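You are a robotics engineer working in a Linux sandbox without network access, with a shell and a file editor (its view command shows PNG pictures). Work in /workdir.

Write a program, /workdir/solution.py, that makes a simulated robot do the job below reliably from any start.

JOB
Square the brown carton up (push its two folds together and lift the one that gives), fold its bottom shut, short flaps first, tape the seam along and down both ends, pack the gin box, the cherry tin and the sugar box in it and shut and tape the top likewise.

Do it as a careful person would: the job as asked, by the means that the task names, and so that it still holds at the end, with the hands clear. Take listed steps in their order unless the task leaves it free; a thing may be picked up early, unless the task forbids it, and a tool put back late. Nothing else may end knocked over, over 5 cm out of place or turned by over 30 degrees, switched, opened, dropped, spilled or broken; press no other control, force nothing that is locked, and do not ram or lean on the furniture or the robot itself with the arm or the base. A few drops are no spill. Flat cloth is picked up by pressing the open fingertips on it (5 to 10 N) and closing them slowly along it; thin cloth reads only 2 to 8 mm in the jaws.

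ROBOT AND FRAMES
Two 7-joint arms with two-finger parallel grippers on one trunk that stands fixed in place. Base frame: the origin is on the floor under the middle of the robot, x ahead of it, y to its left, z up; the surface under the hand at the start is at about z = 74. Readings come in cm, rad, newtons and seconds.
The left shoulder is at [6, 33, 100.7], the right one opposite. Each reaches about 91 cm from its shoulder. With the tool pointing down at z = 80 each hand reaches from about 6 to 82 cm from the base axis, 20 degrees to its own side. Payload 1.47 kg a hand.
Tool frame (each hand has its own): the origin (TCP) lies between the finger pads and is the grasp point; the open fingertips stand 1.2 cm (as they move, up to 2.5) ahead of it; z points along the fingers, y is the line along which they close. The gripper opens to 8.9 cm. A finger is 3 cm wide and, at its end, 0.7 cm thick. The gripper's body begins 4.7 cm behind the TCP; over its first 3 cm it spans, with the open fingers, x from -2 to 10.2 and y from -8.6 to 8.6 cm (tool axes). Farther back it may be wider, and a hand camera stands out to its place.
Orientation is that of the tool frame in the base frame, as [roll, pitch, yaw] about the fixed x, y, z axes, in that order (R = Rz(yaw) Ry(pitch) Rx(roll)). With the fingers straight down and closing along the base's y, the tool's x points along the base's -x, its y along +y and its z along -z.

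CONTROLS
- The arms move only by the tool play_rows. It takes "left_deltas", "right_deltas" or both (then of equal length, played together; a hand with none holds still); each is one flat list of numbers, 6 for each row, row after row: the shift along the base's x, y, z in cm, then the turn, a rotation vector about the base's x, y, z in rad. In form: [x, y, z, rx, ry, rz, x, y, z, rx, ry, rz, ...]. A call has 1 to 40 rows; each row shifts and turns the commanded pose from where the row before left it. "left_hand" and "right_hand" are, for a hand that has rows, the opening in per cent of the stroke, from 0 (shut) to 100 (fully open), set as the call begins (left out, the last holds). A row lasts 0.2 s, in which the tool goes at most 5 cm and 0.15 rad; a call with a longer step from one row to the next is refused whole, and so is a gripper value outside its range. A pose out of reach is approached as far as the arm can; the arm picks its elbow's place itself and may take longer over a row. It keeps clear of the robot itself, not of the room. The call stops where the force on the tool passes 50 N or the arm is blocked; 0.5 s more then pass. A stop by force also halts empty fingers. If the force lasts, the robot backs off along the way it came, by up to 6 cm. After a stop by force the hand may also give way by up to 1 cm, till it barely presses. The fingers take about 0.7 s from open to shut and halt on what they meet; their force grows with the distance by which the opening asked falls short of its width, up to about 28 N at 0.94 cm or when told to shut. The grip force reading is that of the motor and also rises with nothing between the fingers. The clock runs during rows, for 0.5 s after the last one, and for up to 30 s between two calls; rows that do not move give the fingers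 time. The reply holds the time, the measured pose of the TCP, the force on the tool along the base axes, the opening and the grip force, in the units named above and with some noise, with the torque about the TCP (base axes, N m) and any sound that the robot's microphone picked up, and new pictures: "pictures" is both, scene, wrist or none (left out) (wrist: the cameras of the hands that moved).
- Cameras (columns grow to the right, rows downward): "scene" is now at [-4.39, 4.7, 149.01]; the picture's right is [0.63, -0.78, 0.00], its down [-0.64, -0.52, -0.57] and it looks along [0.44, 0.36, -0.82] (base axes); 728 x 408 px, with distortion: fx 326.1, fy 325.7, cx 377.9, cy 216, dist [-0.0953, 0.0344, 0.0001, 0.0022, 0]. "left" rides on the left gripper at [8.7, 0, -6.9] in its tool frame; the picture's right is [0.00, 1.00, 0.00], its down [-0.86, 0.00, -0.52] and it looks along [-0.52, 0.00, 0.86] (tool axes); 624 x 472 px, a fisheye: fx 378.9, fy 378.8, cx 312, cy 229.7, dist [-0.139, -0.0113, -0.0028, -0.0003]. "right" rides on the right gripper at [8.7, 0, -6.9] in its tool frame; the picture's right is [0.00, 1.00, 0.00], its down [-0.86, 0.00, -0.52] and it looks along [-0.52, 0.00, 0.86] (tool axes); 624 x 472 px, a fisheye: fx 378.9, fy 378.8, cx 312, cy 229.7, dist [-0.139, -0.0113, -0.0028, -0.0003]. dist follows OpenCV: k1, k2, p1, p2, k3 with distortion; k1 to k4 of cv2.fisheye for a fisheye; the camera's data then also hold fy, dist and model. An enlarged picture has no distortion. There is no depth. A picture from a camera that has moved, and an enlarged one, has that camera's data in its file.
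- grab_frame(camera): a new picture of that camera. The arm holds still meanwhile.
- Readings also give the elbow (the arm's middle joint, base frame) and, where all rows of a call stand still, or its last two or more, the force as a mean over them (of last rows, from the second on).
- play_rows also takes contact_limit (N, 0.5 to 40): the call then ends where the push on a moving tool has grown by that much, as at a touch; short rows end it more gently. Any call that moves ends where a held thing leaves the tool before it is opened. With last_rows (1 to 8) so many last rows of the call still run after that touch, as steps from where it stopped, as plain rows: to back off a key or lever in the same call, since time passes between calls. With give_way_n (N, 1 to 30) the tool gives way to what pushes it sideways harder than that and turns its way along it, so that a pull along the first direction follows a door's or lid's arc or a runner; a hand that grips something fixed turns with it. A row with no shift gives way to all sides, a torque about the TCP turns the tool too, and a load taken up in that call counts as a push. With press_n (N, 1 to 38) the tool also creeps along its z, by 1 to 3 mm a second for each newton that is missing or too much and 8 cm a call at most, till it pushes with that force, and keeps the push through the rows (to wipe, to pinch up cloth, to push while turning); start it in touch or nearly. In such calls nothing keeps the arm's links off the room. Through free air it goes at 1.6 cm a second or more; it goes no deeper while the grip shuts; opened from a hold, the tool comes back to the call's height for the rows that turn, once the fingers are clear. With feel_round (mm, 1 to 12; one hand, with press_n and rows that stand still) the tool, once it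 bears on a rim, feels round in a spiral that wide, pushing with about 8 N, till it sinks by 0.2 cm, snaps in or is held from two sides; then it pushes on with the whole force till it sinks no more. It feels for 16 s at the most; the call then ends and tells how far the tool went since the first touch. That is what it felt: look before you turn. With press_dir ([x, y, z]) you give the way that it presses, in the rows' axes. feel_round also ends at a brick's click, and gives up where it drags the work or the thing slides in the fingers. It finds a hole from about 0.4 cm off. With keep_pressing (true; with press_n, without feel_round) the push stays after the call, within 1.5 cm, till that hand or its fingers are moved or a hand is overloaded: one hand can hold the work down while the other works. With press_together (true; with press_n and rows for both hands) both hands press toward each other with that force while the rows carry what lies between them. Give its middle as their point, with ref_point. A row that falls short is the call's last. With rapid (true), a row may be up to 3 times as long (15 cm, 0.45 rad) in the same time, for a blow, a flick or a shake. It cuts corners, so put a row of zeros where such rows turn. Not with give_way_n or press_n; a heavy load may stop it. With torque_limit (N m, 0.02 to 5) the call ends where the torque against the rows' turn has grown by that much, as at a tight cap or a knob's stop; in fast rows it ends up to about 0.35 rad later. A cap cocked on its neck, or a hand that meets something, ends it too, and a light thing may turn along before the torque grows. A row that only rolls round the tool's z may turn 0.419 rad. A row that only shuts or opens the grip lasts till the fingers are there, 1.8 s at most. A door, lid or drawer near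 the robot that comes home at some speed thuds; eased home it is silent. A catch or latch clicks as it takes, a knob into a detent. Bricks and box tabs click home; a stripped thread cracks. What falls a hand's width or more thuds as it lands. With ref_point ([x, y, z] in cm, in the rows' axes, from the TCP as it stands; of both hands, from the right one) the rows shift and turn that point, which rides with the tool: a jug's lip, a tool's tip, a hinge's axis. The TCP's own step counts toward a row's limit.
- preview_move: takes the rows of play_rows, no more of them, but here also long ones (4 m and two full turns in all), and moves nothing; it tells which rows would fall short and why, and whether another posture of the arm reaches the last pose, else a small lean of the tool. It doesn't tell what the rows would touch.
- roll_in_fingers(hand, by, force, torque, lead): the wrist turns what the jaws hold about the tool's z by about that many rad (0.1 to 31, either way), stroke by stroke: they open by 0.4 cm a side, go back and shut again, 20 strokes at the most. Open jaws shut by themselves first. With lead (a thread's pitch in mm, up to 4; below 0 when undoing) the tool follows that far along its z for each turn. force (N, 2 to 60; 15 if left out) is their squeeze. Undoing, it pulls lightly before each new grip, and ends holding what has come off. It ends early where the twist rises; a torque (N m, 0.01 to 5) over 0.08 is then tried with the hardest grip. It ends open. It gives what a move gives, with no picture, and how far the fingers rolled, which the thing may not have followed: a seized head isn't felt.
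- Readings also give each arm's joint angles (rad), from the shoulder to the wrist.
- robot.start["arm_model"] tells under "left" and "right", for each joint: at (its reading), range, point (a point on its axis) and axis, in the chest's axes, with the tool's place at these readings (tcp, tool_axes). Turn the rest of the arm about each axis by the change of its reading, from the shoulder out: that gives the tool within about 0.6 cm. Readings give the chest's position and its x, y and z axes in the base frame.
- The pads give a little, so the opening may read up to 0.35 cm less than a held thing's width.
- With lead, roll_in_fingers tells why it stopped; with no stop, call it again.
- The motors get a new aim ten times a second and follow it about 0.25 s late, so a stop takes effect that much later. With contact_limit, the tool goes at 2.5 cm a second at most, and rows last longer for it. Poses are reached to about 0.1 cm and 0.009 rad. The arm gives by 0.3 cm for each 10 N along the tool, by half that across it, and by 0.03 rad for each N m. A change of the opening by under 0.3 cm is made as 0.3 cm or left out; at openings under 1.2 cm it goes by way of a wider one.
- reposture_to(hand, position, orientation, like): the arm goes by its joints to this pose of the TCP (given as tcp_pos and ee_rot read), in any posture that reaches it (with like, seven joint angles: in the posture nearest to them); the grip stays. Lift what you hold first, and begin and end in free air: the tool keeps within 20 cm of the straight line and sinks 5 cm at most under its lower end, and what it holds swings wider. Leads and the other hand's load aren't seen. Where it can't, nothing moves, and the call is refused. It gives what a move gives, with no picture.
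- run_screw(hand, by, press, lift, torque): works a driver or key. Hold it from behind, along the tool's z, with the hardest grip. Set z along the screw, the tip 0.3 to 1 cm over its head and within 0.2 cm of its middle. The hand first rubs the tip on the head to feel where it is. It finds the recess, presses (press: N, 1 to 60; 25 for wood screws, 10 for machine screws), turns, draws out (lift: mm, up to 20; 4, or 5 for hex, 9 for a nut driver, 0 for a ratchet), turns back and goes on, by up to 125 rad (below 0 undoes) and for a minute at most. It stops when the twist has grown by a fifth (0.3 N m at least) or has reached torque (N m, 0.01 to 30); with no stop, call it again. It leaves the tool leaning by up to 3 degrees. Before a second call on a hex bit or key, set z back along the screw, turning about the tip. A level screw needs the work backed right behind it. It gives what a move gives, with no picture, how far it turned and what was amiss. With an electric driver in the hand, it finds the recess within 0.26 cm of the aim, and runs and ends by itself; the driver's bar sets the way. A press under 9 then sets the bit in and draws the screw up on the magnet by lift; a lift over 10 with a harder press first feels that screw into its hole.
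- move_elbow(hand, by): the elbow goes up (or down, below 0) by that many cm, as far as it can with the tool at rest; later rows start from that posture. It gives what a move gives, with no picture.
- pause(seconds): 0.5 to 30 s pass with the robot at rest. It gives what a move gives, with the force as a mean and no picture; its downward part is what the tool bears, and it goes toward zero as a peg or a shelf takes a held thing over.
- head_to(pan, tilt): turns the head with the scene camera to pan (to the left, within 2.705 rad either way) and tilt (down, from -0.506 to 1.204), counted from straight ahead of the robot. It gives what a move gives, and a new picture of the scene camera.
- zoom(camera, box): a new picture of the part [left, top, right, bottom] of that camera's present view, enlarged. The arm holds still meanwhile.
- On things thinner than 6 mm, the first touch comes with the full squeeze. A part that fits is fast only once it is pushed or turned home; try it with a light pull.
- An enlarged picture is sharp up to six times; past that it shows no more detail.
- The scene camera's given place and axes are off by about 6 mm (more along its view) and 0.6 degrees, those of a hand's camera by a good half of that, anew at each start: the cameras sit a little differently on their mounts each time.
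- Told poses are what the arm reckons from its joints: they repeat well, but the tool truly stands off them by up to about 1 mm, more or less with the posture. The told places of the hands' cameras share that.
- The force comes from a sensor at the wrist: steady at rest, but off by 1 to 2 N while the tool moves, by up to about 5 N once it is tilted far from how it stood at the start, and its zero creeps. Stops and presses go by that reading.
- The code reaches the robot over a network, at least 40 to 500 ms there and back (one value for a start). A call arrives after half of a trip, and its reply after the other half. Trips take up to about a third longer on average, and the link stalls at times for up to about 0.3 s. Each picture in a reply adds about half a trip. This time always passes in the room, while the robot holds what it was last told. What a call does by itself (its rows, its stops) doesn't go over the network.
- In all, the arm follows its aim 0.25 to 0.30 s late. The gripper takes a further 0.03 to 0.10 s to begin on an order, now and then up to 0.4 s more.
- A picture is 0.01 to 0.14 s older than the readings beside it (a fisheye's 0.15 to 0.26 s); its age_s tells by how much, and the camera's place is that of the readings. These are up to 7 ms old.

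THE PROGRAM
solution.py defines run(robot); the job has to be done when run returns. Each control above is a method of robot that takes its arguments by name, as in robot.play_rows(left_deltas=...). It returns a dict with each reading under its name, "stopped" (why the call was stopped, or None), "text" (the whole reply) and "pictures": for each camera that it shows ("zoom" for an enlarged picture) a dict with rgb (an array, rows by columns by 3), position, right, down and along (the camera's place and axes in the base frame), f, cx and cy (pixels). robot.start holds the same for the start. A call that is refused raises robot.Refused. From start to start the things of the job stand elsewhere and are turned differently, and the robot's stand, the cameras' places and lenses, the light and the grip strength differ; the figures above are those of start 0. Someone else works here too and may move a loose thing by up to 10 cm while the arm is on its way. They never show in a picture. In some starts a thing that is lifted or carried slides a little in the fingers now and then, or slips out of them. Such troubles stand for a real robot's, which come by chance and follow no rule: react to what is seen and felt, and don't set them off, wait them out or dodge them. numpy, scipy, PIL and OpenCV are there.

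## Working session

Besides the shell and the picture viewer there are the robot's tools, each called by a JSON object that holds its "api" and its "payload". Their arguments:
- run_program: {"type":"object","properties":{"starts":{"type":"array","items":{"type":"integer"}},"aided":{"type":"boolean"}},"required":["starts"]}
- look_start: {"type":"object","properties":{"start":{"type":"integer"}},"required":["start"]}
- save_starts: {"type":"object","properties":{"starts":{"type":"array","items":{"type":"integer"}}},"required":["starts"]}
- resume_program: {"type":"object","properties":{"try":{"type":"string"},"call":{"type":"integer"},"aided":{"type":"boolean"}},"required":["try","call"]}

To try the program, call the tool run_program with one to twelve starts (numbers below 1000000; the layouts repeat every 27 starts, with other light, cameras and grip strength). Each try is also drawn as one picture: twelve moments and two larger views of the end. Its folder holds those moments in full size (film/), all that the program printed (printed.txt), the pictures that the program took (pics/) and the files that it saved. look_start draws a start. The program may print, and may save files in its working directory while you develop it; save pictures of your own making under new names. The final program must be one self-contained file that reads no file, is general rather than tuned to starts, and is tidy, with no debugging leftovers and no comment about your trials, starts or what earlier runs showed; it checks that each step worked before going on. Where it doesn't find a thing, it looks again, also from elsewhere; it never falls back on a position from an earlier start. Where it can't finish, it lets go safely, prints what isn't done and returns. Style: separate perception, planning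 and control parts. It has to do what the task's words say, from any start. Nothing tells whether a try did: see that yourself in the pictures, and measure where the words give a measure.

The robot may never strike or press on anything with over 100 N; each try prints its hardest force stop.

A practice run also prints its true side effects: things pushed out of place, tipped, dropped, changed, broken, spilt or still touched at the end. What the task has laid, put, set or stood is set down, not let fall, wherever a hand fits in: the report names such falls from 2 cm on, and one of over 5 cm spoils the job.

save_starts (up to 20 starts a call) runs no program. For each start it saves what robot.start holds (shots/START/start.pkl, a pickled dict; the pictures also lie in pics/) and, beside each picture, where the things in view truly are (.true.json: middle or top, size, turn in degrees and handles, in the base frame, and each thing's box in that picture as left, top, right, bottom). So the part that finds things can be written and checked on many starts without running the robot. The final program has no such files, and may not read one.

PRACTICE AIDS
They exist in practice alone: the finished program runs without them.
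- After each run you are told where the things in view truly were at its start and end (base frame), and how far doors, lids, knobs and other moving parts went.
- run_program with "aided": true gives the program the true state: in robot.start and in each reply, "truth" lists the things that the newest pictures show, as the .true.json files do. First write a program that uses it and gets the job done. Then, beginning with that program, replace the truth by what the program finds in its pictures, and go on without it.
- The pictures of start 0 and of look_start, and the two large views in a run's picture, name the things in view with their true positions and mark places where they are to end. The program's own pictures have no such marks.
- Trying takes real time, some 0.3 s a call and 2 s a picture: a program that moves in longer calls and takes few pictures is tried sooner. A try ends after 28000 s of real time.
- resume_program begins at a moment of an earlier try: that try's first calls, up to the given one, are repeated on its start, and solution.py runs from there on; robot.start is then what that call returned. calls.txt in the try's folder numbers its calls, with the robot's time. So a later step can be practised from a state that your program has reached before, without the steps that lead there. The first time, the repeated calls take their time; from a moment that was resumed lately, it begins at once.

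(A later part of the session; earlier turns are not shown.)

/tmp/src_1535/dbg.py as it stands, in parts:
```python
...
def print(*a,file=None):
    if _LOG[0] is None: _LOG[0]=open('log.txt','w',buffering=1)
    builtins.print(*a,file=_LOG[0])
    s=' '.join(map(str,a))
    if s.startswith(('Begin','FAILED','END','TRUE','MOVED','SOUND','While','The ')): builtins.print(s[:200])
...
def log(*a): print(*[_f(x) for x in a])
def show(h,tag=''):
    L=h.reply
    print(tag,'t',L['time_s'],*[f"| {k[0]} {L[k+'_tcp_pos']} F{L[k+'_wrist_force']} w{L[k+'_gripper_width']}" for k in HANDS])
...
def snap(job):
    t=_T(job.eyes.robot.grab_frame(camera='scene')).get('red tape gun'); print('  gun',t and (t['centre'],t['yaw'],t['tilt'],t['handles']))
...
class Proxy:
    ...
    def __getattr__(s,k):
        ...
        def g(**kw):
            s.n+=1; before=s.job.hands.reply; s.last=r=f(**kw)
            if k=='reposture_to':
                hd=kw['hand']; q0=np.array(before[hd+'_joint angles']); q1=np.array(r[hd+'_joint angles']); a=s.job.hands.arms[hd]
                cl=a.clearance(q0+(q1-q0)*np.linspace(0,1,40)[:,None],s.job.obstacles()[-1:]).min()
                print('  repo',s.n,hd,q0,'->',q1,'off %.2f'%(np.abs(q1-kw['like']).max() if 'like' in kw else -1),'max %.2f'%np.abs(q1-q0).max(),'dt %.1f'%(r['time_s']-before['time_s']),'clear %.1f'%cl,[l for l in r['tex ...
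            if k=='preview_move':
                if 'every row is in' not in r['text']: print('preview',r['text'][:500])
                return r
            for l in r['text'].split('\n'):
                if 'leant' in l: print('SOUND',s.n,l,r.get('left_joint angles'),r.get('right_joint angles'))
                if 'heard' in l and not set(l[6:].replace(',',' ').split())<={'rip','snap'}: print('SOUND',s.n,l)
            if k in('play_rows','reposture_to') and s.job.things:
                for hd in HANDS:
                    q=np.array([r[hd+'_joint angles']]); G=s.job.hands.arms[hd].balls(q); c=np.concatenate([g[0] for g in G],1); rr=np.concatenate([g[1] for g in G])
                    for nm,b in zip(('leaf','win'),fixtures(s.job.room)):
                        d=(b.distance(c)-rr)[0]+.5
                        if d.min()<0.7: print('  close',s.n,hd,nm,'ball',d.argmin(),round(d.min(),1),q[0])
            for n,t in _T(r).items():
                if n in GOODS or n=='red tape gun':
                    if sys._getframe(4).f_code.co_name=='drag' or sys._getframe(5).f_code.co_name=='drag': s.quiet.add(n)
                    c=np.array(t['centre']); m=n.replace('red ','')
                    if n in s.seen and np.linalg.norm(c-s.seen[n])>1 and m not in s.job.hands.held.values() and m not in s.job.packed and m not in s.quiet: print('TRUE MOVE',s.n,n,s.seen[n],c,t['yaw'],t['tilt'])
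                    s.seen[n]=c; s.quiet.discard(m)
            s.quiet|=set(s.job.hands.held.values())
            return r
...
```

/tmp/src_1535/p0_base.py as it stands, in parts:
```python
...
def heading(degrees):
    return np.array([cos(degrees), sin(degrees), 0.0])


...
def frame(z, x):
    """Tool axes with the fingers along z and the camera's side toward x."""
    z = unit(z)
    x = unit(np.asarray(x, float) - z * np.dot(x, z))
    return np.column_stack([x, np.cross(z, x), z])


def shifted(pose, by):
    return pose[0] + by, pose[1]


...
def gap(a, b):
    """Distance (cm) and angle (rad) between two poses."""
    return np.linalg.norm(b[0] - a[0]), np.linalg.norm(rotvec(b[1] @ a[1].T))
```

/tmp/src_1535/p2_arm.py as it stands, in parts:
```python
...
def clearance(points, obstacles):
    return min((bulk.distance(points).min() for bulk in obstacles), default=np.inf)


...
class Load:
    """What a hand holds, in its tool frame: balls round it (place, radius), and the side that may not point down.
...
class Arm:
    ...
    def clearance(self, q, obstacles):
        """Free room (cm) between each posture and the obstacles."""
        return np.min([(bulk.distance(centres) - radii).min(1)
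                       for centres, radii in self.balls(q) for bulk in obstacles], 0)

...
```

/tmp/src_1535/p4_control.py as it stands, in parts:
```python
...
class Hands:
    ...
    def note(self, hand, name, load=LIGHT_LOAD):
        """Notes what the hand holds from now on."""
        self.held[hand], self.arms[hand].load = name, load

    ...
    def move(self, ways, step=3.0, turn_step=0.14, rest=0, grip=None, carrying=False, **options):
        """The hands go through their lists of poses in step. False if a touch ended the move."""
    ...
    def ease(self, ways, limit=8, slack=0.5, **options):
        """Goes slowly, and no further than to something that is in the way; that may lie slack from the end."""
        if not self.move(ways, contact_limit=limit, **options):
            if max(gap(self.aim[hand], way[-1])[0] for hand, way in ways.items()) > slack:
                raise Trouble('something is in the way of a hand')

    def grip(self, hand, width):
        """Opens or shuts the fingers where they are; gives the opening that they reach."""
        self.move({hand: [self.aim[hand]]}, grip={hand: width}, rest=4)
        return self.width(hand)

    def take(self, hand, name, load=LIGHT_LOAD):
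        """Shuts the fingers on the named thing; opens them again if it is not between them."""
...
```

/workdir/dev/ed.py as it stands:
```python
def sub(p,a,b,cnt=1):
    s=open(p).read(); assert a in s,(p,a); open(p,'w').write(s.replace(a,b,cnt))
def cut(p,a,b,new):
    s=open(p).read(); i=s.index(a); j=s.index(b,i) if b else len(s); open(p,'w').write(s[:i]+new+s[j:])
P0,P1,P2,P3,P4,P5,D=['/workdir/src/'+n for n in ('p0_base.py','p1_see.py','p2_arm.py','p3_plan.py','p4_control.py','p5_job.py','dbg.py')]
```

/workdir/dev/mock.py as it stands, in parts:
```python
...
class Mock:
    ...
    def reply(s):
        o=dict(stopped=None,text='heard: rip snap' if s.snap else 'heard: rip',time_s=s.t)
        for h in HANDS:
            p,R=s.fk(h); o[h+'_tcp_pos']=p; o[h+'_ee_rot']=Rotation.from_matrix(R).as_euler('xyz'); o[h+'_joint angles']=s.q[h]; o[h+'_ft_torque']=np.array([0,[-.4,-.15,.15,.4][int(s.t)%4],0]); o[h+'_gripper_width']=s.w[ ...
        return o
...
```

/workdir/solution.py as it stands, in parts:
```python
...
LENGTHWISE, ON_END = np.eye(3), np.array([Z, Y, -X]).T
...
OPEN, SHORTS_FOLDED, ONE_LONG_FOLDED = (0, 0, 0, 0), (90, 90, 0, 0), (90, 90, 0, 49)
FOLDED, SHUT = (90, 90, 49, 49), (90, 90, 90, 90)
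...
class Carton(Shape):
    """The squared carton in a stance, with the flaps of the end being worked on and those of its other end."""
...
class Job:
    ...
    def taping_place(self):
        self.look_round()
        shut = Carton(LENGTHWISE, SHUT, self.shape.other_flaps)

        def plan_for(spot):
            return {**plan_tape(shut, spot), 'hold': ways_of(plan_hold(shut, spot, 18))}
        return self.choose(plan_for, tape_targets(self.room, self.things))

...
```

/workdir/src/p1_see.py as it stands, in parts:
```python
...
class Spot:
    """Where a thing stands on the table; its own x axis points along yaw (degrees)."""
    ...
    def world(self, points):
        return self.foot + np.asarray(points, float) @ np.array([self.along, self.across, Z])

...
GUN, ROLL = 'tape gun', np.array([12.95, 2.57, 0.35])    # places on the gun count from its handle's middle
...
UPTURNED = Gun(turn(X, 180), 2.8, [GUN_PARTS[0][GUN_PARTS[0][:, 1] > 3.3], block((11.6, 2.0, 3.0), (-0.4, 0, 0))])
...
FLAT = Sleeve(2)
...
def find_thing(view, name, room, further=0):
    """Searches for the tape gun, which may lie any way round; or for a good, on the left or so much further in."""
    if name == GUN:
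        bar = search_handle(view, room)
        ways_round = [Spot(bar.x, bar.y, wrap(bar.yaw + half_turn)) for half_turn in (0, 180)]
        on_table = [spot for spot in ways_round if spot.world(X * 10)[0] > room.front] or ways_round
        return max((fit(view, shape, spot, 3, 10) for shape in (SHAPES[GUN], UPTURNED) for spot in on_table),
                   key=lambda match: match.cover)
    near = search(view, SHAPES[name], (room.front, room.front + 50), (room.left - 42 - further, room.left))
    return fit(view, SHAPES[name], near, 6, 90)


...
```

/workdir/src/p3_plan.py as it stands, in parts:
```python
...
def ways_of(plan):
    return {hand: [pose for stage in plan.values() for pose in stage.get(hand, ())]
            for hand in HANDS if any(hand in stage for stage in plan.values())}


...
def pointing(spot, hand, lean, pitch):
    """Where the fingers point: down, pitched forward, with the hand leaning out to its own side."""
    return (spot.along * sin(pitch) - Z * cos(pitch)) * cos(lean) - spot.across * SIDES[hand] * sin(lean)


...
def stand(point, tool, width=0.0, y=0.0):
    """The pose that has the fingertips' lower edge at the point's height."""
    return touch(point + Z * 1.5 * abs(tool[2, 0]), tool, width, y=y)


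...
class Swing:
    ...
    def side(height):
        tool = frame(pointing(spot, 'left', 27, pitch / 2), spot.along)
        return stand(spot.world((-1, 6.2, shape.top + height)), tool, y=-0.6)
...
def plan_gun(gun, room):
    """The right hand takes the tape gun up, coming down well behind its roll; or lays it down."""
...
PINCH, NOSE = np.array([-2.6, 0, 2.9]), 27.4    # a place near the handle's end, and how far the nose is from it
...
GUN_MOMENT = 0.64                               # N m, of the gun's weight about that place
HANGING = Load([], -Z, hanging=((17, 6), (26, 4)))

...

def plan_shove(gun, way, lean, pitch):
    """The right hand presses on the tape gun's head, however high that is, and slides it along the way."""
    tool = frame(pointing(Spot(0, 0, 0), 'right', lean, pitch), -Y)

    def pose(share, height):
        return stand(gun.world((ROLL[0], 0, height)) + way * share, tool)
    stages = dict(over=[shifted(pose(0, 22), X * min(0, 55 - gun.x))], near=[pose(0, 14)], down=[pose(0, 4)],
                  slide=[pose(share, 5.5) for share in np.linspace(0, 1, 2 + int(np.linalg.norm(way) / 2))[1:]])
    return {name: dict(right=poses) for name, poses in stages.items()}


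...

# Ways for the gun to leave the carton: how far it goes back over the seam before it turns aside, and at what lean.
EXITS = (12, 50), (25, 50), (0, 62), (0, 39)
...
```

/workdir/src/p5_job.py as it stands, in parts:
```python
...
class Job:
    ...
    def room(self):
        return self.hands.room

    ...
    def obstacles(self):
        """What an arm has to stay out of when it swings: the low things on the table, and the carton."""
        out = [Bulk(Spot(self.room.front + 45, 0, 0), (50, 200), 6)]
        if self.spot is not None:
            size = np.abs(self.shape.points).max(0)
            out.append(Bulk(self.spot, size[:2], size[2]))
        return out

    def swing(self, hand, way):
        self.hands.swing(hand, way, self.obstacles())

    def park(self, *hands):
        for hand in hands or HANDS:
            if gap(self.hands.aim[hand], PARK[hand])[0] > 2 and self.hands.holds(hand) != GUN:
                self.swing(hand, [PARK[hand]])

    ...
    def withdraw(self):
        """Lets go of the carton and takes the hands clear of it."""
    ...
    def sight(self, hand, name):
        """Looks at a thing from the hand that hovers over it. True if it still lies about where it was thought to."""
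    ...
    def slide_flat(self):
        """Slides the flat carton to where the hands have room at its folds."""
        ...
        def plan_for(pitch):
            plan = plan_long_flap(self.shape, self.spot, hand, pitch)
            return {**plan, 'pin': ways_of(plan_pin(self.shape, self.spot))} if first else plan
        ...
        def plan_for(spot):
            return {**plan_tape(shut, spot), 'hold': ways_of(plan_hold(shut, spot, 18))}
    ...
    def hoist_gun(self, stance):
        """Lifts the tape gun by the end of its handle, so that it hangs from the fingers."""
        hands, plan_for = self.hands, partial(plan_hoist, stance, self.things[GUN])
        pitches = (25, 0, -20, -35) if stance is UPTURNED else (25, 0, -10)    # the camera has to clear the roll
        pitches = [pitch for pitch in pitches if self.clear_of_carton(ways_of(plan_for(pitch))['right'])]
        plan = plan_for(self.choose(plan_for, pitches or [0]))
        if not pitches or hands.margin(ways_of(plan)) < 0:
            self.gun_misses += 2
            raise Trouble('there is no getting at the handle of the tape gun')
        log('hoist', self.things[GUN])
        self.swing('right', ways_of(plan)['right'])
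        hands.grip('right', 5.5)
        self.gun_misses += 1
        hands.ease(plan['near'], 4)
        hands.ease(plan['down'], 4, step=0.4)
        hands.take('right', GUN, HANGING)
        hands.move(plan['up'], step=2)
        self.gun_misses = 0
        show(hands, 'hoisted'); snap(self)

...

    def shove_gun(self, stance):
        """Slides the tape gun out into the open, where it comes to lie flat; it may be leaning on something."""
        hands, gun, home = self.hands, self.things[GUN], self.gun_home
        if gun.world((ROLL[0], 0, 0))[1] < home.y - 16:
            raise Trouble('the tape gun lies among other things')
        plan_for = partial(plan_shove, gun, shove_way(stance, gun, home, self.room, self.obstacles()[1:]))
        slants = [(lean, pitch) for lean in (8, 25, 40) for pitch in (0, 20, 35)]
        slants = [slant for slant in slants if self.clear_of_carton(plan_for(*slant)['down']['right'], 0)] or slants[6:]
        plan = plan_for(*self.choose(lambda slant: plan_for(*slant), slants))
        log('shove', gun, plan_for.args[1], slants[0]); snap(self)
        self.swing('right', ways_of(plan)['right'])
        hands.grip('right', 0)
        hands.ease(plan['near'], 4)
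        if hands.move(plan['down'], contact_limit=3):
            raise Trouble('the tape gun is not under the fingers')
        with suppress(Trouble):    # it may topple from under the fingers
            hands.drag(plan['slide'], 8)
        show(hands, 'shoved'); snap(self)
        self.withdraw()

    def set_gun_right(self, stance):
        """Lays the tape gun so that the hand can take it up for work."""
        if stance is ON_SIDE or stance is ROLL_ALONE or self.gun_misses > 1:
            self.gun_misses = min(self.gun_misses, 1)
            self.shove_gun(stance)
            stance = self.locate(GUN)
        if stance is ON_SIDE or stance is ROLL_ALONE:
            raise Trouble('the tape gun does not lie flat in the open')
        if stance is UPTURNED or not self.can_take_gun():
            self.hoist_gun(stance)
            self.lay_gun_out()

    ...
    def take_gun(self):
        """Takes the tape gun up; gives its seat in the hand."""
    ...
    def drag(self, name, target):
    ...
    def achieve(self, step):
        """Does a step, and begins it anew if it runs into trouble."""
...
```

```bash
cd /workdir && for s in 5 18 9; do echo "#### $s"; grep -a -B9 -A4 "leant" runs/083_start$s/log.txt | cut -c1-200 | head -24; done; sed -n '/^class Load/,$p' src/p2_arm.py
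```

```text
#### 5
  repo 329 right [ 0.21  0.47 -0.14  1.24  0.21  1.43  1.62] -> [ 0.04 -0.94 -0.02  2.18 -0.01  1.9  -0.24] off 0.00 max 1.87 dt 3.2 clear 16.8 []
find tape gun (61.7 -10.1 -73.2) 0.91 upturned 
choose [6.32]
hoist (61.7 -10.1 -73.2)
  repo 331 right [ 0.04 -0.94 -0.02  2.18 -0.01  1.9  -0.24] -> [ 0.2   0.48  0.01  1.45  0.63  1.33 -1.85] off 0.01 max 1.61 dt 4.3 clear 3.1 []
hoisted t 693.3 | l [23.01, 32.0, 115.98] F[0.3, -0.1, 0.6] w2.01 | r [60.11, -7.57, 111.52] F[-0.2, -0.3, -3.4] w2.21
  gun ([61.5, -17.9, 103.1], -73.0, 152, [[60.7, -9.5, 107.5]])
choose [6.43]
swing right 3.16 [-0.73 -1.01  0.25  2.16  0.23  1.97 -0.76] 2
  repo 338 right [ 0.47  0.53 -0.05  0.89  0.03  1.72 -1.43] -> [-0.61 -0.93  0.26  2.05  0.17  1.91 -0.78] off 0.11 max 1.47 dt 4.4 clear -0.6 ['the right upper arm leant on something, up to 39 N', '
SOUND 338 the right upper arm leant on something, up to 39 N [-0.175, -0.946, 0.089, 2.178, 0.077, 1.906, -0.356] [-0.613, -0.934, 0.262, 2.049, 0.171, 1.913, -0.784]
Beginning a step anew: a move did not get to its end: stopped (right hand): the arm was blocked; the commanded pose is now the measured one.
Traceback (most recent call last):
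  File "solution.py", line 1528, in take_posture
    self.reposture(hand, pose, like=posture.tolist())
    ~~~~~~~~~~~~~~^^^^^^^^^^^^^^^^^^^^^^^^^^^^^^^^^^^
  File "solution.py", line 1519, in reposture
    raise Trouble(f'a move did not get to its end: {self.reply["stopped"]}')
<run_path>.Trouble: a move did not get to its end: stopped (right hand): the arm was blocked; the commanded pose is now the measured one

TROUBLE t 697.7 | l [23.0, 31.96, 115.98] F[-0.1, -0.1, 0.8] w2.01 | r [25.39, -33.1, 119.44] F[4.5, -3.4, 0.6] w2.31
  # TROUBLE bB=49 bW=92 fB=48 lB=90 lW=88 | ([50.2, 6.8, 87.1], 6.0, 90)
SOUND 340 the right upper arm leant on something, up to 7 N [-0.175, -0.946, 0.087, 2.178, 0.077, 1.906, -0.356] [-0.623, -0.878, 0.253, 2.039, 0.173, 1.887, -0.777]
choose [6.43]
#### 18
  repo 288 right [ 0.53 -0.33 -0.34  2.32  0.66  1.08  1.48] -> [ 0.04 -0.94 -0.02  2.18 -0.01  1.9  -0.24] off 0.01 max 1.71 dt 2.9 clear 13.2 []
find tape gun (32.8 -4.7 -32.8) 0.96 upturned 
choose [7.39]
hoist (32.8 -4.7 -32.8)
  repo 290 right [ 0.04 -0.94 -0.02  2.18 -0.01  1.9  -0.24] -> [ 1.09 -0.26  0.05  2.3  -0.46  1.21 -1.24] off 0.04 max 1.05 dt 2.9 clear 1.1 []
hoisted t 544.8 | l [22.96, 32.05, 116.04] F[-0.4, -0.2, -1.1] w2.0 | r [30.61, -3.43, 111.51] F[1.0, 0.2, -3.7] w2.18
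  gun ([37.0, -9.5, 102.1], -33.0, 143, [[31.7, -4.1, 107.7]])
choose [5.88]
swing right 2.02 [ 0.03 -0.94 -0.01  2.18 -0.01  1.9  -0.24] 2
  repo 297 right [ 1.07 -0.31 -0.16  1.93 -0.03  1.52 -1.66] -> [ 0.04 -0.94 -0.01  2.17 -0.02  1.89 -0.24] off 0.01 max 1.41 dt 3.7 clear 0.7 ['the right upper arm leant on something, up to 45 N', 'h
SOUND 297 the right upper arm leant on something, up to 45 N [0.061, -0.935, -0.002, 2.178, -0.002, 1.901, -0.206] [0.045, -0.939, -0.007, 2.175, -0.021, 1.894, -0.243]
swing right 1.67 [ 1.41 -0.13 -0.85  1.71 -0.1   1.52  0.9 ] 2
  repo 298 right [ 0.04 -0.94 -0.01  2.17 -0.02  1.89 -0.24] -> [ 0.04 -0.94 -0.01  2.18 -0.02  1.9  -0.24] off 1.37 max 0.01 dt 0.6 clear 29.2 ['the right upper arm leant on something, up to 7 N', 'h
SOUND 298 the right upper arm leant on something, up to 7 N [0.061, -0.935, -0.002, 2.176, -0.002, 1.901, -0.206] [0.042, -0.942, -0.012, 2.182, -0.016, 1.899, -0.237]
SOUND 298 heard: thud
Beginning a step anew: a move did not get to its end: stopped (right hand): the held thing left the tool; the commanded pose is now the measured one.
Traceback (most recent call last):
  File "solution.py", line 1528, in take_posture
#### 9
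  repo 243 right [-0.37  0.52  0.62  2.1   0.9  -0.33 -1.02] -> [-0.03 -0.94  0.01  2.18  0.01  1.9  -0.28] off 0.01 max 2.23 dt 4.5 clear 11.3 []
find tape gun (55.0 -10.9 -46.3) 0.93 upturned 
choose [7.89]
hoist (55.0 -10.9 -46.3)
  repo 245 right [-0.03 -0.94  0.01  2.18  0.01  1.9  -0.28] -> [ 0.23  0.44 -0.01  1.47  0.52  1.58 -2.2 ] off 0.04 max 1.92 dt 4.7 clear 0.8 []
hoisted t 558.9 | l [23.03, 32.02, 116.02] F[0.7, 0.8, -0.8] w2.02 | r [53.19, -9.02, 111.47] F[0.1, 0.0, -4.6] w2.2
  gun ([59.3, -18.1, 104.4], -46.0, 159, [[54.6, -10.6, 107.8]])
choose [-26.45 -23.01   5.87]
swing right 2.24 [-0.73 -1.02  0.25  2.16  0.23  1.97 -0.76] 2
  repo 252 right [ 0.45  0.21  0.02  1.36  0.01  1.58 -1.86] -> [-0.63 -0.98  0.24  2.1   0.2   1.91 -0.8 ] off 0.09 max 1.19 dt 4.5 clear -1.1 ['the right upper arm leant on something, up to 49 N', '
SOUND 252 the right upper arm leant on something, up to 49 N [-0.047, -0.939, 0.042, 2.178, 0.033, 1.899, -0.272] [-0.634, -0.983, 0.243, 2.101, 0.197, 1.906, -0.799]
Beginning a step anew: a move did not get to its end: stopped (right hand): the arm was blocked; the commanded pose is now the measured one.
Traceback (most recent call last):
  File "solution.py", line 1528, in take_posture
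    self.reposture(hand, pose, like=posture.tolist())
    ~~~~~~~~~~~~~~^^^^^^^^^^^^^^^^^^^^^^^^^^^^^^^^^^^
  File "solution.py", line 1519, in reposture
    raise Trouble(f'a move did not get to its end: {self.reply["stopped"]}')
<run_path>.Trouble: a move did not get to its end: stopped (right hand): the arm was blocked; the commanded pose is now the measured one

TROUBLE t 563.4 | l [23.03, 32.01, 116.02] F[0.5, 0.6, -0.3] w2.02 | r [24.65, -33.14, 118.48] F[5.0, -4.2, 0.6] w2.77
  # TROUBLE bB=50 lB=89 lW=88 | ([52.7, -3.9, 87.1], -4.0, 90)
SOUND 254 the right upper arm leant on something, up to 7 N [-0.047, -0.939, 0.042, 2.178, 0.033, 1.899, -0.272] [-0.642, -0.932, 0.239, 2.094, 0.19, 1.873, -0.801]
choose [-26.45 -23.01   5.87]
class Load:
    """What a hand holds, in its tool frame: balls round it (place, radius), and the side that may not point down.
    What hangs from the fingers has its balls under them (depth, radius)."""
    balls: list
    top: np.ndarray
    hanging: tuple = ()


LIGHT_LOAD = Load([], -Z)


class Arm:
    """Kinematics of one arm, on many postures at once."""

    def __init__(self, start, hand):
        model = start['arm_model'][hand]
        chest, origin = np.array(start['chest axes']).T, np.array(start['chest position'])
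        self.rest = np.array(model['at'])
        self.low, self.high = np.array(model['range']).T
        self.points = np.array(model['point']) @ chest.T + origin
        self.axes = np.array([unit(a) for a in model['axis']]) @ chest.T
        self.tcp = chest @ model['tcp'] + origin
        tool = chest @ np.array(model['tool_axes']).T
        self.tool = frame(tool[:, 2], tool[:, 0])
        self.skew = [np.cross(np.eye(3), a) for a in self.axes]
        self.side, self.load = SIDES[hand], LIGHT_LOAD

    def forward(self, q):
        spin, shift = np.tile(np.eye(3), (len(q), 1, 1)), np.zeros((len(q), 3))
        points, axes = np.empty((2, len(q), 7, 3))
        for i, (point, skew) in enumerate(zip(self.points, self.skew)):
            points[:, i], axes[:, i] = spin @ point + shift, spin @ self.axes[i]
            d = (q[:, i] - self.rest[i])[:, None, None]
            spin = spin @ (np.eye(3) + np.sin(d) * skew + (1 - np.cos(d)) * (skew @ skew))
            shift = points[:, i] - spin @ point
        return spin @ self.tcp + shift, spin @ self.tool, points, axes

    def solve(self, pose, q, rounds):
        """Least joint motion to the pose; gives the postures and how far each falls short."""
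        for _ in range(rounds):
            p, tool, points, axes = self.forward(q)
            miss = np.hstack([(pose[0] - p) / 30, rotvec(pose[1] @ tool.transpose(0, 2, 1))])
            jt = np.concatenate([np.cross(axes, p[:, None] - points) / 30, axes], axis=2)
            step = (jt @ np.linalg.solve(jt.transpose(0, 2, 1) @ jt + 1e-4 * np.eye(6), miss[..., None]))[..., 0]
            step *= 0.3 / np.maximum(np.abs(step).max(1, keepdims=True), 0.3)
            q = np.clip(q + step, self.low, self.high)
        return q, 30 * np.abs(miss).max(1)

    def balls(self, q):
        """Centres and radii of balls that hold the links, and of those that hold the hand."""
        p, tool, points, axes = self.forward(q)
        shoulder, upper, elbow, wrist = (points[:, i] for i in (1, 2, 3, 4))
        fore = wrist + axes[:, 4] * np.sum(axes[:, 4] * (elbow - wrist), 1, keepdims=True)
        out = axes[:, 3] * self.side    # the forearm is cranked to this side
        links = [(elbow + out * 7, 6), (fore + (wrist - fore) * 0.27 + out * 7, 6), (elbow - out * 2, 6)]
        links += [(upper, 7), ((shoulder + upper) / 2, 8)]
        links += [(wrist + axes[:, 5] * s, 5.5) for s in (-3.5, 3.5)]
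        links += [(fore + (wrist - fore) * s, 6) for s in (0.25, 0.5, 0.75)]
        links += [(p - tool[:, :, 2] * s, 5) for s in (22, 27)]
        parts = [((0, 3, 0), 2.5), ((0, -3, 0), 2.5), ((0, 5.5, -6), 3.2), ((0, -5.5, -6), 3.2),
                 ((8.5, 0, -7.5), 3.2), ((-3, 0, -16), 5), ((0, 0, -12), 5)]
        hand = [(p + tool @ np.array(place, float), r) for place, r in parts + self.load.balls]
        hand += [(p - Z * np.minimum(depth, p[:, 2:] - TABLE), r) for depth, r in self.load.hanging]
        return [(np.stack([c for c, _ in group], 1), np.array([r for _, r in group])) for group in (links, hand)]

    def clearance(self, q, obstacles):
        """Free room (cm) between each posture and the obstacles."""
        return np.min([(bulk.distance(centres) - radii).min(1)
                       for centres, radii in self.balls(q) for bulk in obstacles], 0)

    def margin(self, q, room):
        """Free room (cm) round each posture. Joint limits and singular postures count in; a near touch counts extra."""
        (links, radii), (hand, hand_radii) = self.balls(q)
        every, all_radii = np.concatenate([links, hand], 1), np.r_[radii, hand_radii]
        fixed = np.min([bulk.distance(every) for bulk in fixtures(room)], 0) - all_radii + 0.5
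        mast = np.hypot(every[..., 0] + 8, every[..., 1]) - all_radii - 6
        table = links[..., 2] - radii - TABLE - 6
        limits = 25 * np.minimum(q - self.low, self.high - q)
        stretch = 25 * (q[:, 3:4] - 0.35)
        singular = 12 * (np.hypot(np.sin(q[:, 1:2]), np.cos(q[:, 2:3])) - 0.25)
        upset = 25 * (self.forward(q)[1][:, 2:] @ self.load.top + 0.25)
        near = fixed + 3 * np.minimum(fixed - 1.5, 0)
        return np.concatenate([near, mast, table, limits, stretch, singular, upset], 1).min(1)

    def trace(self, q, way):
        """The postures that each of q passes through on the way's straight lines, and how far they fall short."""
        for a, b in zip(way, way[1:]):
            distance, angle = gap(a, b)
            count = int(max(distance / 3, angle / 0.12)) + 1
            for k in range(1, count + 1):
                q, short = self.solve(between(a, b, k / count), q, 3)
                yield q, short

    def follow(self, q, way, room):
        """The least margin while each posture follows the way, and where it ends."""
        worst = self.margin(q, room)
        for after, short in self.trace(q, way):
            calm, q = 15 * (0.6 - np.abs(after - q).max(1)), after
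            worst = np.minimum.reduce([worst, calm, np.where(short > 0.3, -20 - short, self.margin(q, room))])
        return worst, q

    def would_touch(self, q, way, obstacles):
        """Whether the arm would run into one of the obstacles if it followed the way from the posture."""
        free = self.clearance(np.vstack([q] + [after for after, _ in self.trace(q[None], way)]), obstacles)
        return free.min() < min(-0.3, free[0] - 0.1)

    def postures(self, pose):
        """Postures that reach the pose, with the elbow in many places."""
        toward = np.radians(bearing(pose[0] - pose[1][:, 2] * 25 - self.points[0]))
        seeds = [[toward + swing, pitch, -swing, 1.8, 0, 1.2, roll] for swing in np.linspace(-1.2, 1.2, 7)
                 for pitch in (-0.4, 0.5) for roll in (-2, 0, 2)]
        q, short = self.solve(pose, np.array(seeds), 40)
        overturned = q[np.abs(q[:, 4]) > 2]
        if len(overturned):
            righted = overturned * (1, 1, 1, 1, 1, -1, 1) - np.pi * np.sign(overturned) * (0, 0, 0, 0, 1, 0, 1)
            q, short = self.solve(pose, np.vstack([q, righted]), 20)
        return q[short < 0.05]

    def pose(self, q):
        place, tool, _, _ = self.forward(q[None])
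        return place[0], tool[0]

    def strays(self, start, end):
        """Whether the tool leaves the straight line by more than the robot allows, if the joints turn evenly."""
        path = self.forward(np.linspace(start, end, 20))[0]
        aside = np.linalg.norm(path - np.linspace(path[0], path[-1], 20), axis=1).max()
        return aside > 16 or min(path[0, 2], path[-1, 2]) - path[:, 2].min() > 3.5

    def stations(self, start, end):
        """Postures between the two, so close that the robot takes no way of its own from one to the next."""
        for count in range(1, 7):
            q = np.linspace(start, end, count + 1)
            if not any(self.strays(a, b) for a, b in zip(q, q[1:])):
                break
        return q[1:-1]

    def best_posture(self, way, room, now=None, obstacles=()):
        """The posture at the way's first pose that leaves most room: on the way, and on the swing to it from now."""
        q = self.postures(way[0])
        if not len(q):
            return -99.0, -99.0, None
        on_way, last = self.follow(q, way, room)
        on_swing = np.full(len(q), np.inf)
        # Plain postures are preferred; an upright upper arm leaves open which way the robot turns it.
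        cost = np.abs(q[:, [2, 4]]) @ (1.0, 0.4) + 3 * (np.abs(q[:, 2]) > 2.2) + 2 * (np.abs(q[:, 1]) < 0.12)
        cost += np.abs(last[:, 4]) > 2
        if now is not None:
            allowed = max(0.0, 3 - self.margin(now[None], room)[0])
            for share in np.linspace(0.06, 0.94, 15):
                passing = now + (q - now) * share
                on_swing = np.minimum.reduce([on_swing, self.margin(passing, room) + allowed,
                                              self.clearance(passing, obstacles)])
            cost += 0.1 * np.abs(q - now).sum(1)
        least = np.minimum(on_way, on_swing)
        best = np.argmax(np.minimum(least, 6) + np.minimum(least - 2, 0) - cost)
        return on_way[best], on_swing[best], q[best]
```

```bash
cd /workdir && for d in runs/078_start* runs/083_start* runs/079_start*; do grep -a -A1 "^hoisted" $d/log.txt | grep -a "^  gun" | sed 's/.*\], \(-\?[0-9.]*\), \([0-9]*\), .*/\2/' | tr '\n' ' ' | sed "s#^#$d: #"; echo; done | grep -v '^$' | awk 'NF>1'
```

```text
runs/078_start18: 52 130 54 
runs/078_start2: 63 119 61 
runs/083_start0: 117 64 46 
runs/083_start14: 153 
runs/083_start15: 111 66 
runs/083_start18: 20 53 143 
runs/083_start21: 121 59 126 
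runs/083_start22: 58 
runs/083_start23: 126 58 146 
runs/083_start26: 173 103 72 138 113 
runs/083_start5: 126 57 152 
runs/083_start6: 62 40 141 
runs/083_start9: 54 159 
runs/079_start77: 105 
```

```bash
cd /workdir && cat dev/exp_hang.py; for s in 21 23 22; do echo "#### $s"; awk '/== drop 0/{f=1} f' runs/083_start$s/log.txt | grep -a "^== \|^find\|^  gun (\|^hoist \|^Beginning\|^shove \|missed\|gun is back\|FAILED\|^lay out" | cut -c1-110 | head -36; done
```

```text
def EXP(job):
    job.park(); hands=job.hands; home=job.gun_home; job.shape=Carton(LENGTHWISE,FOLDED,OPEN); job.spot=job.taping_place()
    print('== flip'); job.hoist_gun(UPTURNED); job.lay_gun_out(); job.park(); snap(job)
    print('== rescue'); job.achieve(job.return_gun); snap(job)
    print('== same side'); job.hoist_gun(RIGHT_SIDE_UP); job.lay_gun_out()
#### 21
== drop 0
== rescue 0 229.6
find tape gun (39.3 -23.3 18.0) 0.71 upturned 
hoist (39.3 -23.3 18.0)
  gun ([42.2, -24.1, 98.9], 19.0, 121, [[37.1, -24.0, 107.0]])
lay out (44.3 -21.3 14.7) -25.99 [ 0.   -0.29  0.01]
  gun ([46.9, -18.8, 98.8], -166.0, 119, [[51.8, -19.4, 106.9]])
  gun ([69.9, -12.6, 92.8], 19.0, 80, [[68.8, -14.9, 101.9]])
  gun ([53.7, -17.1, 78.3], 14.0, 6, [[45.1, -21.1, 79.2]])
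  gun ([53.4, -17.2, 76.9], 14.0, 0, [[44.8, -21.2, 76.9]])
The gun is back 0 312.0
== drop 1
hoist (44.7 -21.3 15.1)
  gun ([47.9, -18.7, 99.3], 14.0, 59, [[43.7, -21.6, 107.4]])
== rescue 1 344.7
find tape gun (36.3 -2.6 -34.2) 0.96 upturned 
hoist (36.3 -2.6 -34.2)
  gun ([38.4, -6.2, 99.9], -34.0, 126, [[34.8, -1.7, 107.4]])
lay out (44.3 -21.3 14.7) -25.58 [ 0.06 -0.27  0.01]
  gun ([47.5, -18.9, 98.7], -164.0, 115, [[51.8, -19.5, 107.2]])
  gun ([70.5, -12.7, 93.2], 13.0, 76, [[68.7, -15.0, 102.3]])
  gun ([53.4, -17.2, 78.2], 15.0, 5, [[44.8, -21.2, 79.1]])
  gun ([53.0, -17.3, 76.9], 15.0, 0, [[44.4, -21.3, 76.9]])
The gun is back 1 428.2
== drop 2
== rescue 2 458.6
find tape gun (41.1 -2.5 -3.8) 0.8  on side
shove (41.1 -2.5 -3.8) [-0.59 -8.98 -0.  ] (40, 0)
Beginning a step anew: something is in the way of a hand.
find tape gun (39.6 -3.2 -7.7) 0.81  on side
shove (39.6 -3.2 -7.7) [-1.21 -8.92 -0.  ] (25, 0)
Beginning a step anew: something is in the way of a hand.
find tape gun (38.4 -3.2 -9.0) 0.82  on side
shove (38.4 -3.2 -9.0) [-1.41 -8.89 -0.  ] (25, 0)
Beginning a step anew: something is in the way of a hand.
find tape gun (37.1 -2.9 -10.3) 0.82  on side
#### 23
== drop 0
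== rescue 0 229.8
find tape gun (52.0 -27.4 26.4) 0.65 upturned 
hoist (52.0 -27.4 26.4)
  gun ([55.8, -27.5, 100.0], 27.0, 126, [[50.2, -28.4, 107.6]])
lay out (55.9 -21.5 -6.1) -26.17 [-0.13 -0.27 -0.01]
  gun ([54.4, -20.1, 99.8], 174.0, 125, [[59.5, -22.3, 107.5]])
  gun ([81.6, -22.6, 93.0], -12.0, 85, [[80.6, -24.2, 102.4]])
  gun ([65.6, -20.8, 78.4], -7.0, 6, [[56.2, -21.5, 79.4]])
  gun ([65.1, -20.8, 76.9], -7.0, 0, [[55.6, -21.4, 76.9]])
The gun is back 0 313.6
== drop 1
hoist (55.9 -21.7 -6.0)
  gun ([59.6, -20.5, 99.6], -7.0, 58, [[54.6, -21.6, 107.6]])
== rescue 1 347.6
find tape gun (46.9 -6.0 -28.0) 0.97 upturned 
Beginning a step anew: there is no getting at the handle of the tape gun.
find tape gun (46.9 -6.0 -27.9) 0.97 upturned 
shove (46.9 -6.0 -27.9) [ 4.   -6.93  0.  ] (8, 0)
  gun ([57.7, -18.4, 76.9], -32.0, 179, [[50.7, -12.0, 77.0]])
find tape gun (51.0 -12.0 -29.9) 0.96 upturned 
hoist (51.0 -12.0 -29.9)
  gun ([55.9, -16.8, 102.4], -29.0, 146, [[50.0, -11.5, 107.7]])
lay out (55.9 -21.5 -6.1) -32.79 [-0.08 -0.34 -0.01]
  gun ([52.0, -19.9, 101.4], 175.0, 139, [[58.9, -22.3, 107.5]])
  gun ([80.3, -22.3, 92.6], 167.0, 91, [[80.3, -24.1, 101.9]])
  gun ([65.3, -20.7, 78.3], -6.0, 6, [[55.9, -21.4, 79.3]])
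  gun ([65.2, -20.7, 76.9], -6.0, 0, [[55.7, -21.4, 76.9]])
The gun is back 1 483.6
== drop 2
== rescue 2 515.7
find tape gun (71.9 4.9 28.7) 0.49 upturned 
find tape gun (151.5 -162.0 -51.7) 0.0  
find tape gun (72.3 4.8 -165.2) 0.51  on side
find roll (56.8 8.4 -31.9) 0.33
Beginning a step anew: the tape gun is not to be seen.
#### 22
== drop 0
== rescue 0 250.5
find tape gun (56.4 -35.0 25.1) 0.97  
Beginning a step anew: something is in the way of a hand.
Beginning a step anew: something is in the way of a hand.
find tape gun (56.4 -35.0 25.0) 0.97  
shove (56.4 -35.0 25.0) [-6.13  5.14  0.  ] (8, 0)
  gun ([58.5, -24.5, 76.9], 23.0, 0, [[50.5, -29.7, 76.9]])
find tape gun (50.6 -29.8 23.5) 0.95  
The gun is back 0 419.0
== drop 1
hoist (64.2 -29.9 15.8)
  gun ([65.8, -27.1, 99.5], 15.0, 58, [[61.5, -30.0, 107.4]])
== rescue 1 454.4
find tape gun (36.6 -14.3 -15.1) 0.77  on side
shove (36.6 -14.3 -15.1) [-2.34 -8.69 -0.  ] (8, 0)
  gun ([50.0, -25.0, 78.5], -4.0, 82, [[41.2, -24.6, 74.8]])
find tape gun (42.7 -26.3 4.5) 0.8  on side
Beginning a step anew: the tape gun does not lie flat in the open.
find tape gun (42.7 -26.3 4.4) 0.8  on side
shove (42.7 -26.3 4.4) [-0.69  8.97  0.  ] (8, 0)
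  gun ([50.3, -16.7, 78.5], 5.0, 90, [[41.2, -17.6, 76.0]])
find tape gun (47.8 -17.6 1.5) 0.64  on side
Beginning a step anew: the tape gun does not lie flat in the open.
find tape gun (41.1 -17.2 31.5) 0.79  on side
shove (41.1 -17.2 31.5) [ 4.71 -7.67 -0.  ] (8, 0)
  gun ([50.9, -18.3, 76.9], 16.0, 0, [[42.4, -22.5, 76.9]])
find tape gun (42.5 -22.6 16.3) 0.96  
The gun is back 1 680.0
== drop 2
== rescue 2 717.2
find tape gun (75.0 -65.6 -43.9) 0.0  
find tape gun (79.2 -66.6 -33.2) 0.0 upturned 
find tape gun (93.7 -102.4 -77.6) 0.0  on side
find roll (75.0 -54.9 -70.8) 0.29
Beginning a step anew: the tape gun is not to be seen.
```

```bash
cd /workdir && cp -r src /tmp/src_1615 && python3 - <<'E'
exec(open('/workdir/dev/ed.py').read())
sub(P1,"on_table = [spot for spot in ways_round if spot.world(X * 10)[0] > room.front] or ways_round",
       "on_table = [spot for spot in ways_round if spot.world(X * ROLL[0])[0] > room.front + 1] or ways_round")
sub(P3,"HANGING = Load(","LOOSE = 1.85                                    # an opening at which the fingers let the gun pivot easily\nHANGING = Load(")
cut(P3,"def plan_shove(","# Ways for the gun to leave the carton",'''def plan_shove(gun, way, side, lean, pitch):
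    """The right hand presses on the tape gun's head, however high that is, and slides it along the way.
    If the gun stands on its side, the fingers then sweep it over, to that side."""
    tool = frame(pointing(Spot(0, 0, 0), 'right', lean, pitch), -Y)

    def pose(share, height, aside=0):
        return stand(gun.world((ROLL[0], aside * side, height)) + way * share, tool)
    stages = dict(over=[shifted(pose(0, 22), X * min(0, 55 - gun.x))], near=[pose(0, 14)], down=[pose(0, 4)],
                  slide=[pose(share, 5.5) for share in np.linspace(0, 1, 2 + int(np.linalg.norm(way) / 2))[1:]],
                  sweep=[pose(1, 14), pose(1, 14, -6), pose(1, 8.5, -6), pose(1, 8.5, 5)])
    return {name: dict(right=poses) for name, poses in stages.items()}


def shove_way(gun, home, room, obstacles):
    """A way that takes the tape gun clear of the obstacles and toward the free side of its own place, within reach;
    and a side to which it has room to topple there."""
    line = gun.world([PINCH, ROLL * X, PINCH + X * NOSE])
    target, free_now = home.world((ROLL[0], 4, 0)) - X * max(0, home.x - 50), clearance(line, obstacles)

    def worth(way):
        ends, scrape = line + way, clearance(line + way / 2, obstacles) - min(free_now, 3)
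        outside = min(ends[:, 1].min() - home.y + 11, ends[1:, 0].min() - room.front - 3, 72 - ends[:2, 0].max(), 0)
        return min(clearance(ends, obstacles), 9) + 2 * min(scrape, outside) - 0.3 * np.linalg.norm(ends[1] - target)
    way = max((heading(angle) * length for angle in range(0, 360, 20) for length in range(4, 21, 4)), key=worth)
    return way, 1 if clearance(line[1:2] + way + gun.across * 6, obstacles) > 6 else -1


''')
sub(P5,"pitches = (25, 0, -20, -35) if stance is UPTURNED else (25, 0, -10)    # the camera has to clear the roll",
       "pitches = (0, -20, 25, -35) if stance is UPTURNED else (25, 0, -10)    # the camera has to stay high")
sub(P5,"""        hands.move(plan['up'], step=2)
        self.gun_misses = 0
        show(hands, 'hoisted')""","""        hands.move(plan['up'], step=2, grip=dict(right=LOOSE))
        hands.take('right', GUN, HANGING)
        self.gun_misses = 0
        show(hands, 'hoisted')""")
sub(P5,"def shove_gun(self, stance):","def shove_gun(self):")
sub(P5,"plan_for = partial(plan_shove, gun, shove_way(stance, gun, home, self.room, self.obstacles()[1:]))",
       "plan_for = partial(plan_shove, gun, *shove_way(gun, home, self.room, self.obstacles()[1:]))")
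sub(P5,"log('shove', gun, plan_for.args[1], slants[0])","log('shove', gun, plan_for.args[1], plan_for.args[2], slants[0])")
sub(P5,"""        with suppress(Trouble):    # it may topple from under the fingers
            hands.drag(plan['slide'], 8)
""","""        standing = gap(hands.aim['right'], plan['down']['right'][-1])[0] > 4.5
        with suppress(Trouble):    # it may topple from under the fingers
            hands.drag(plan['slide'], 8)
            if standing:
                hands.ease(plan['sweep'], 6)
""")
sub(P5,"self.shove_gun(stance)","self.shove_gun()")
sub(D,"if sys._getframe(4).f_code.co_name=='drag' or sys._getframe(5).f_code.co_name=='drag': s.quiet.add(n)",
      "if any(f.name in('drag','shove_gun','hoist_gun','lay_gun_out') for f in traceback.extract_stack(limit=9)): s.quiet.add(n.replace('red ',''))")
E
grep -n "gun_misses = 0" -B3 -A2 src/p5_job.py | sed -n 8,24p
cat > dev/exp_side.py <<'E'
def EXP(job):
    job.park(); hands=job.hands; home=job.gun_home
    if job.shape is FLAT: job.slide_flat(); job.park()
    def drop(): hands.move({'right':[hands.aim['right']]},grip=dict(right=5.5),rest=6)
    for k in range(2):
        print('== drop',k)
        try:
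            gun=job.things[GUN]; plan=plan_gun(gun,job.room); job.swing('right',ways_of(plan)['right'][1:]); hands.grip('right',5.5); job.sight('right',GUN)
            job.hover_over_gun=lambda:None; job.take_gun(); del job.hover_over_gun
            gun=job.things[GUN]; ang=(80,170)[k]
            if k==0:
                p,t=plan['down']['right'][-1]; R=Rotation.from_rotvec(gun.along*np.radians(ang)).as_matrix()
                hands.move(dict(right=[(p+Z*14+gun.across*3,R@t)]),step=2.5,turn_step=0.1); hands.move(dict(right=[(p+Z*3+gun.across*3,R@t)]),contact_limit=3)
                hands.move(dict(right=[shifted(hands.aim['right'],Z*0.5)]))
            drop()
        except Trouble as t: print('While dropping',t)
        hands.note('right',None); job.withdraw(); snap(job); print('== rescue',k,hands.reply['time_s'])
        job.achieve(job.return_gun); job.park(); snap(job); print('The gun is back',k,hands.reply['time_s'])
E
cat src/mk.sh; sed -n 1,16p src/dbg.py | cut -c1-250
```

```text
450-        hands.take('right', GUN, HANGING)
451-        hands.move(plan['up'], step=2, grip=dict(right=LOOSE))
452-        hands.take('right', GUN, HANGING)
453:        self.gun_misses = 0
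454-        show(hands, 'hoisted'); snap(self)
455-
--
542-        hands.press(['right'], -Z, 4, 1.6)
543-        hands.move(dict(right=[shifted(hands.aim['right'], Z * 0.33)]))    # the fingertips advance as they close
544-        hands.take('right', GUN, GUN_LOAD)
545:        self.gun_misses = 0
546-        show(hands, 'gripped')
547-        seat = self.gun_seat()
# usage: mk.sh [LAST [RUNDIR CK]]
cd /workdir/src; cat p0_base.py p1*.py p2*.py p3*.py p4*.py p5*.py dbg.py > ../solution.py
python3 - "$@" >> ../solution.py <<'PY'
import sys,base64,pickle
a=sys.argv[1:]; print('LAST =',a[0] if a else 99)
if len(a)>1:
    b=open(f'/workdir/runs/{a[1]}/ck{a[2]}.pkl','rb').read(); print('CK =',repr(base64.b64encode(b).decode())); print('resume at call',pickle.loads(b)['n'],file=sys.stderr)
else: print('CK = None')
PY
python3 -m py_compile ../solution.py
import pickle, base64, time, traceback, sys, builtins
_LOG=[None]
def print(*a,file=None):
    if _LOG[0] is None: _LOG[0]=open('log.txt','w',buffering=1)
    builtins.print(*a,file=_LOG[0])
    s=' '.join(map(str,a))
    if s.startswith(('Begin','FAILED','END','TRUE','MOVED','SOUND','While','The ')): builtins.print(s[:200])
np.set_printoptions(precision=2,suppress=True,linewidth=200)
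def _f(x):
    if isinstance(x,(float,np.floating)): return round(float(x),2)
    if isinstance(x,Spot): return '(%.1f %.1f %.1f)'%(x.x,x.y,x.yaw)
    return x
def log(*a): print(*[_f(x) for x in a])
def show(h,tag=''):
    L=h.reply
    print(tag,'t',L['time_s'],*[f"| {k[0]} {L[k+'_tcp_pos']} F{L[k+'_wrist_force']} w{L[k+'_gripper_width']}" for k in HANDS])
```

```bash
cd /workdir && cat > dev/exp_side.py <<'E'
def EXP(job):
    job.park(); hands=job.hands; home=job.gun_home; job.shape=Carton(LENGTHWISE,FOLDED,OPEN); job.spot=job.taping_place()
    def drop(): hands.move({'right':[hands.aim['right']]},grip=dict(right=5.5),rest=6)
    for k in range(2):
        print('== drop',k)
        try:
            job.take_gun(); gun=job.things[GUN]; plan=plan_gun(gun,job.room)
            if k==0:
                p,t=plan['down']['right'][-1]; R=Rotation.from_rotvec(gun.along*np.radians(75)).as_matrix(); way=[(p+Z*18+gun.across*4,R@t),(p+Z*3+gun.across*4,R@t)]
                hands.move(dict(right=way[:1]),step=2.5,turn_step=0.1); hands.move(dict(right=way[1:]),contact_limit=3)
                hands.move(dict(right=[shifted(hands.aim['right'],Z*0.5)])); show(hands,'dropping')
            drop()
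        except Trouble as t: print('While dropping',t); drop()
        hands.note('right',None); job.withdraw(); snap(job); print('== rescue',k,hands.reply['time_s'])
        job.achieve(job.return_gun); job.park(); snap(job); print('The gun is back',k,hands.reply['time_s'])
E
sh src/mk.sh 0; cat dev/exp_side.py >> solution.py; python3 -m py_compile solution.py
```

```text
(no output)
```

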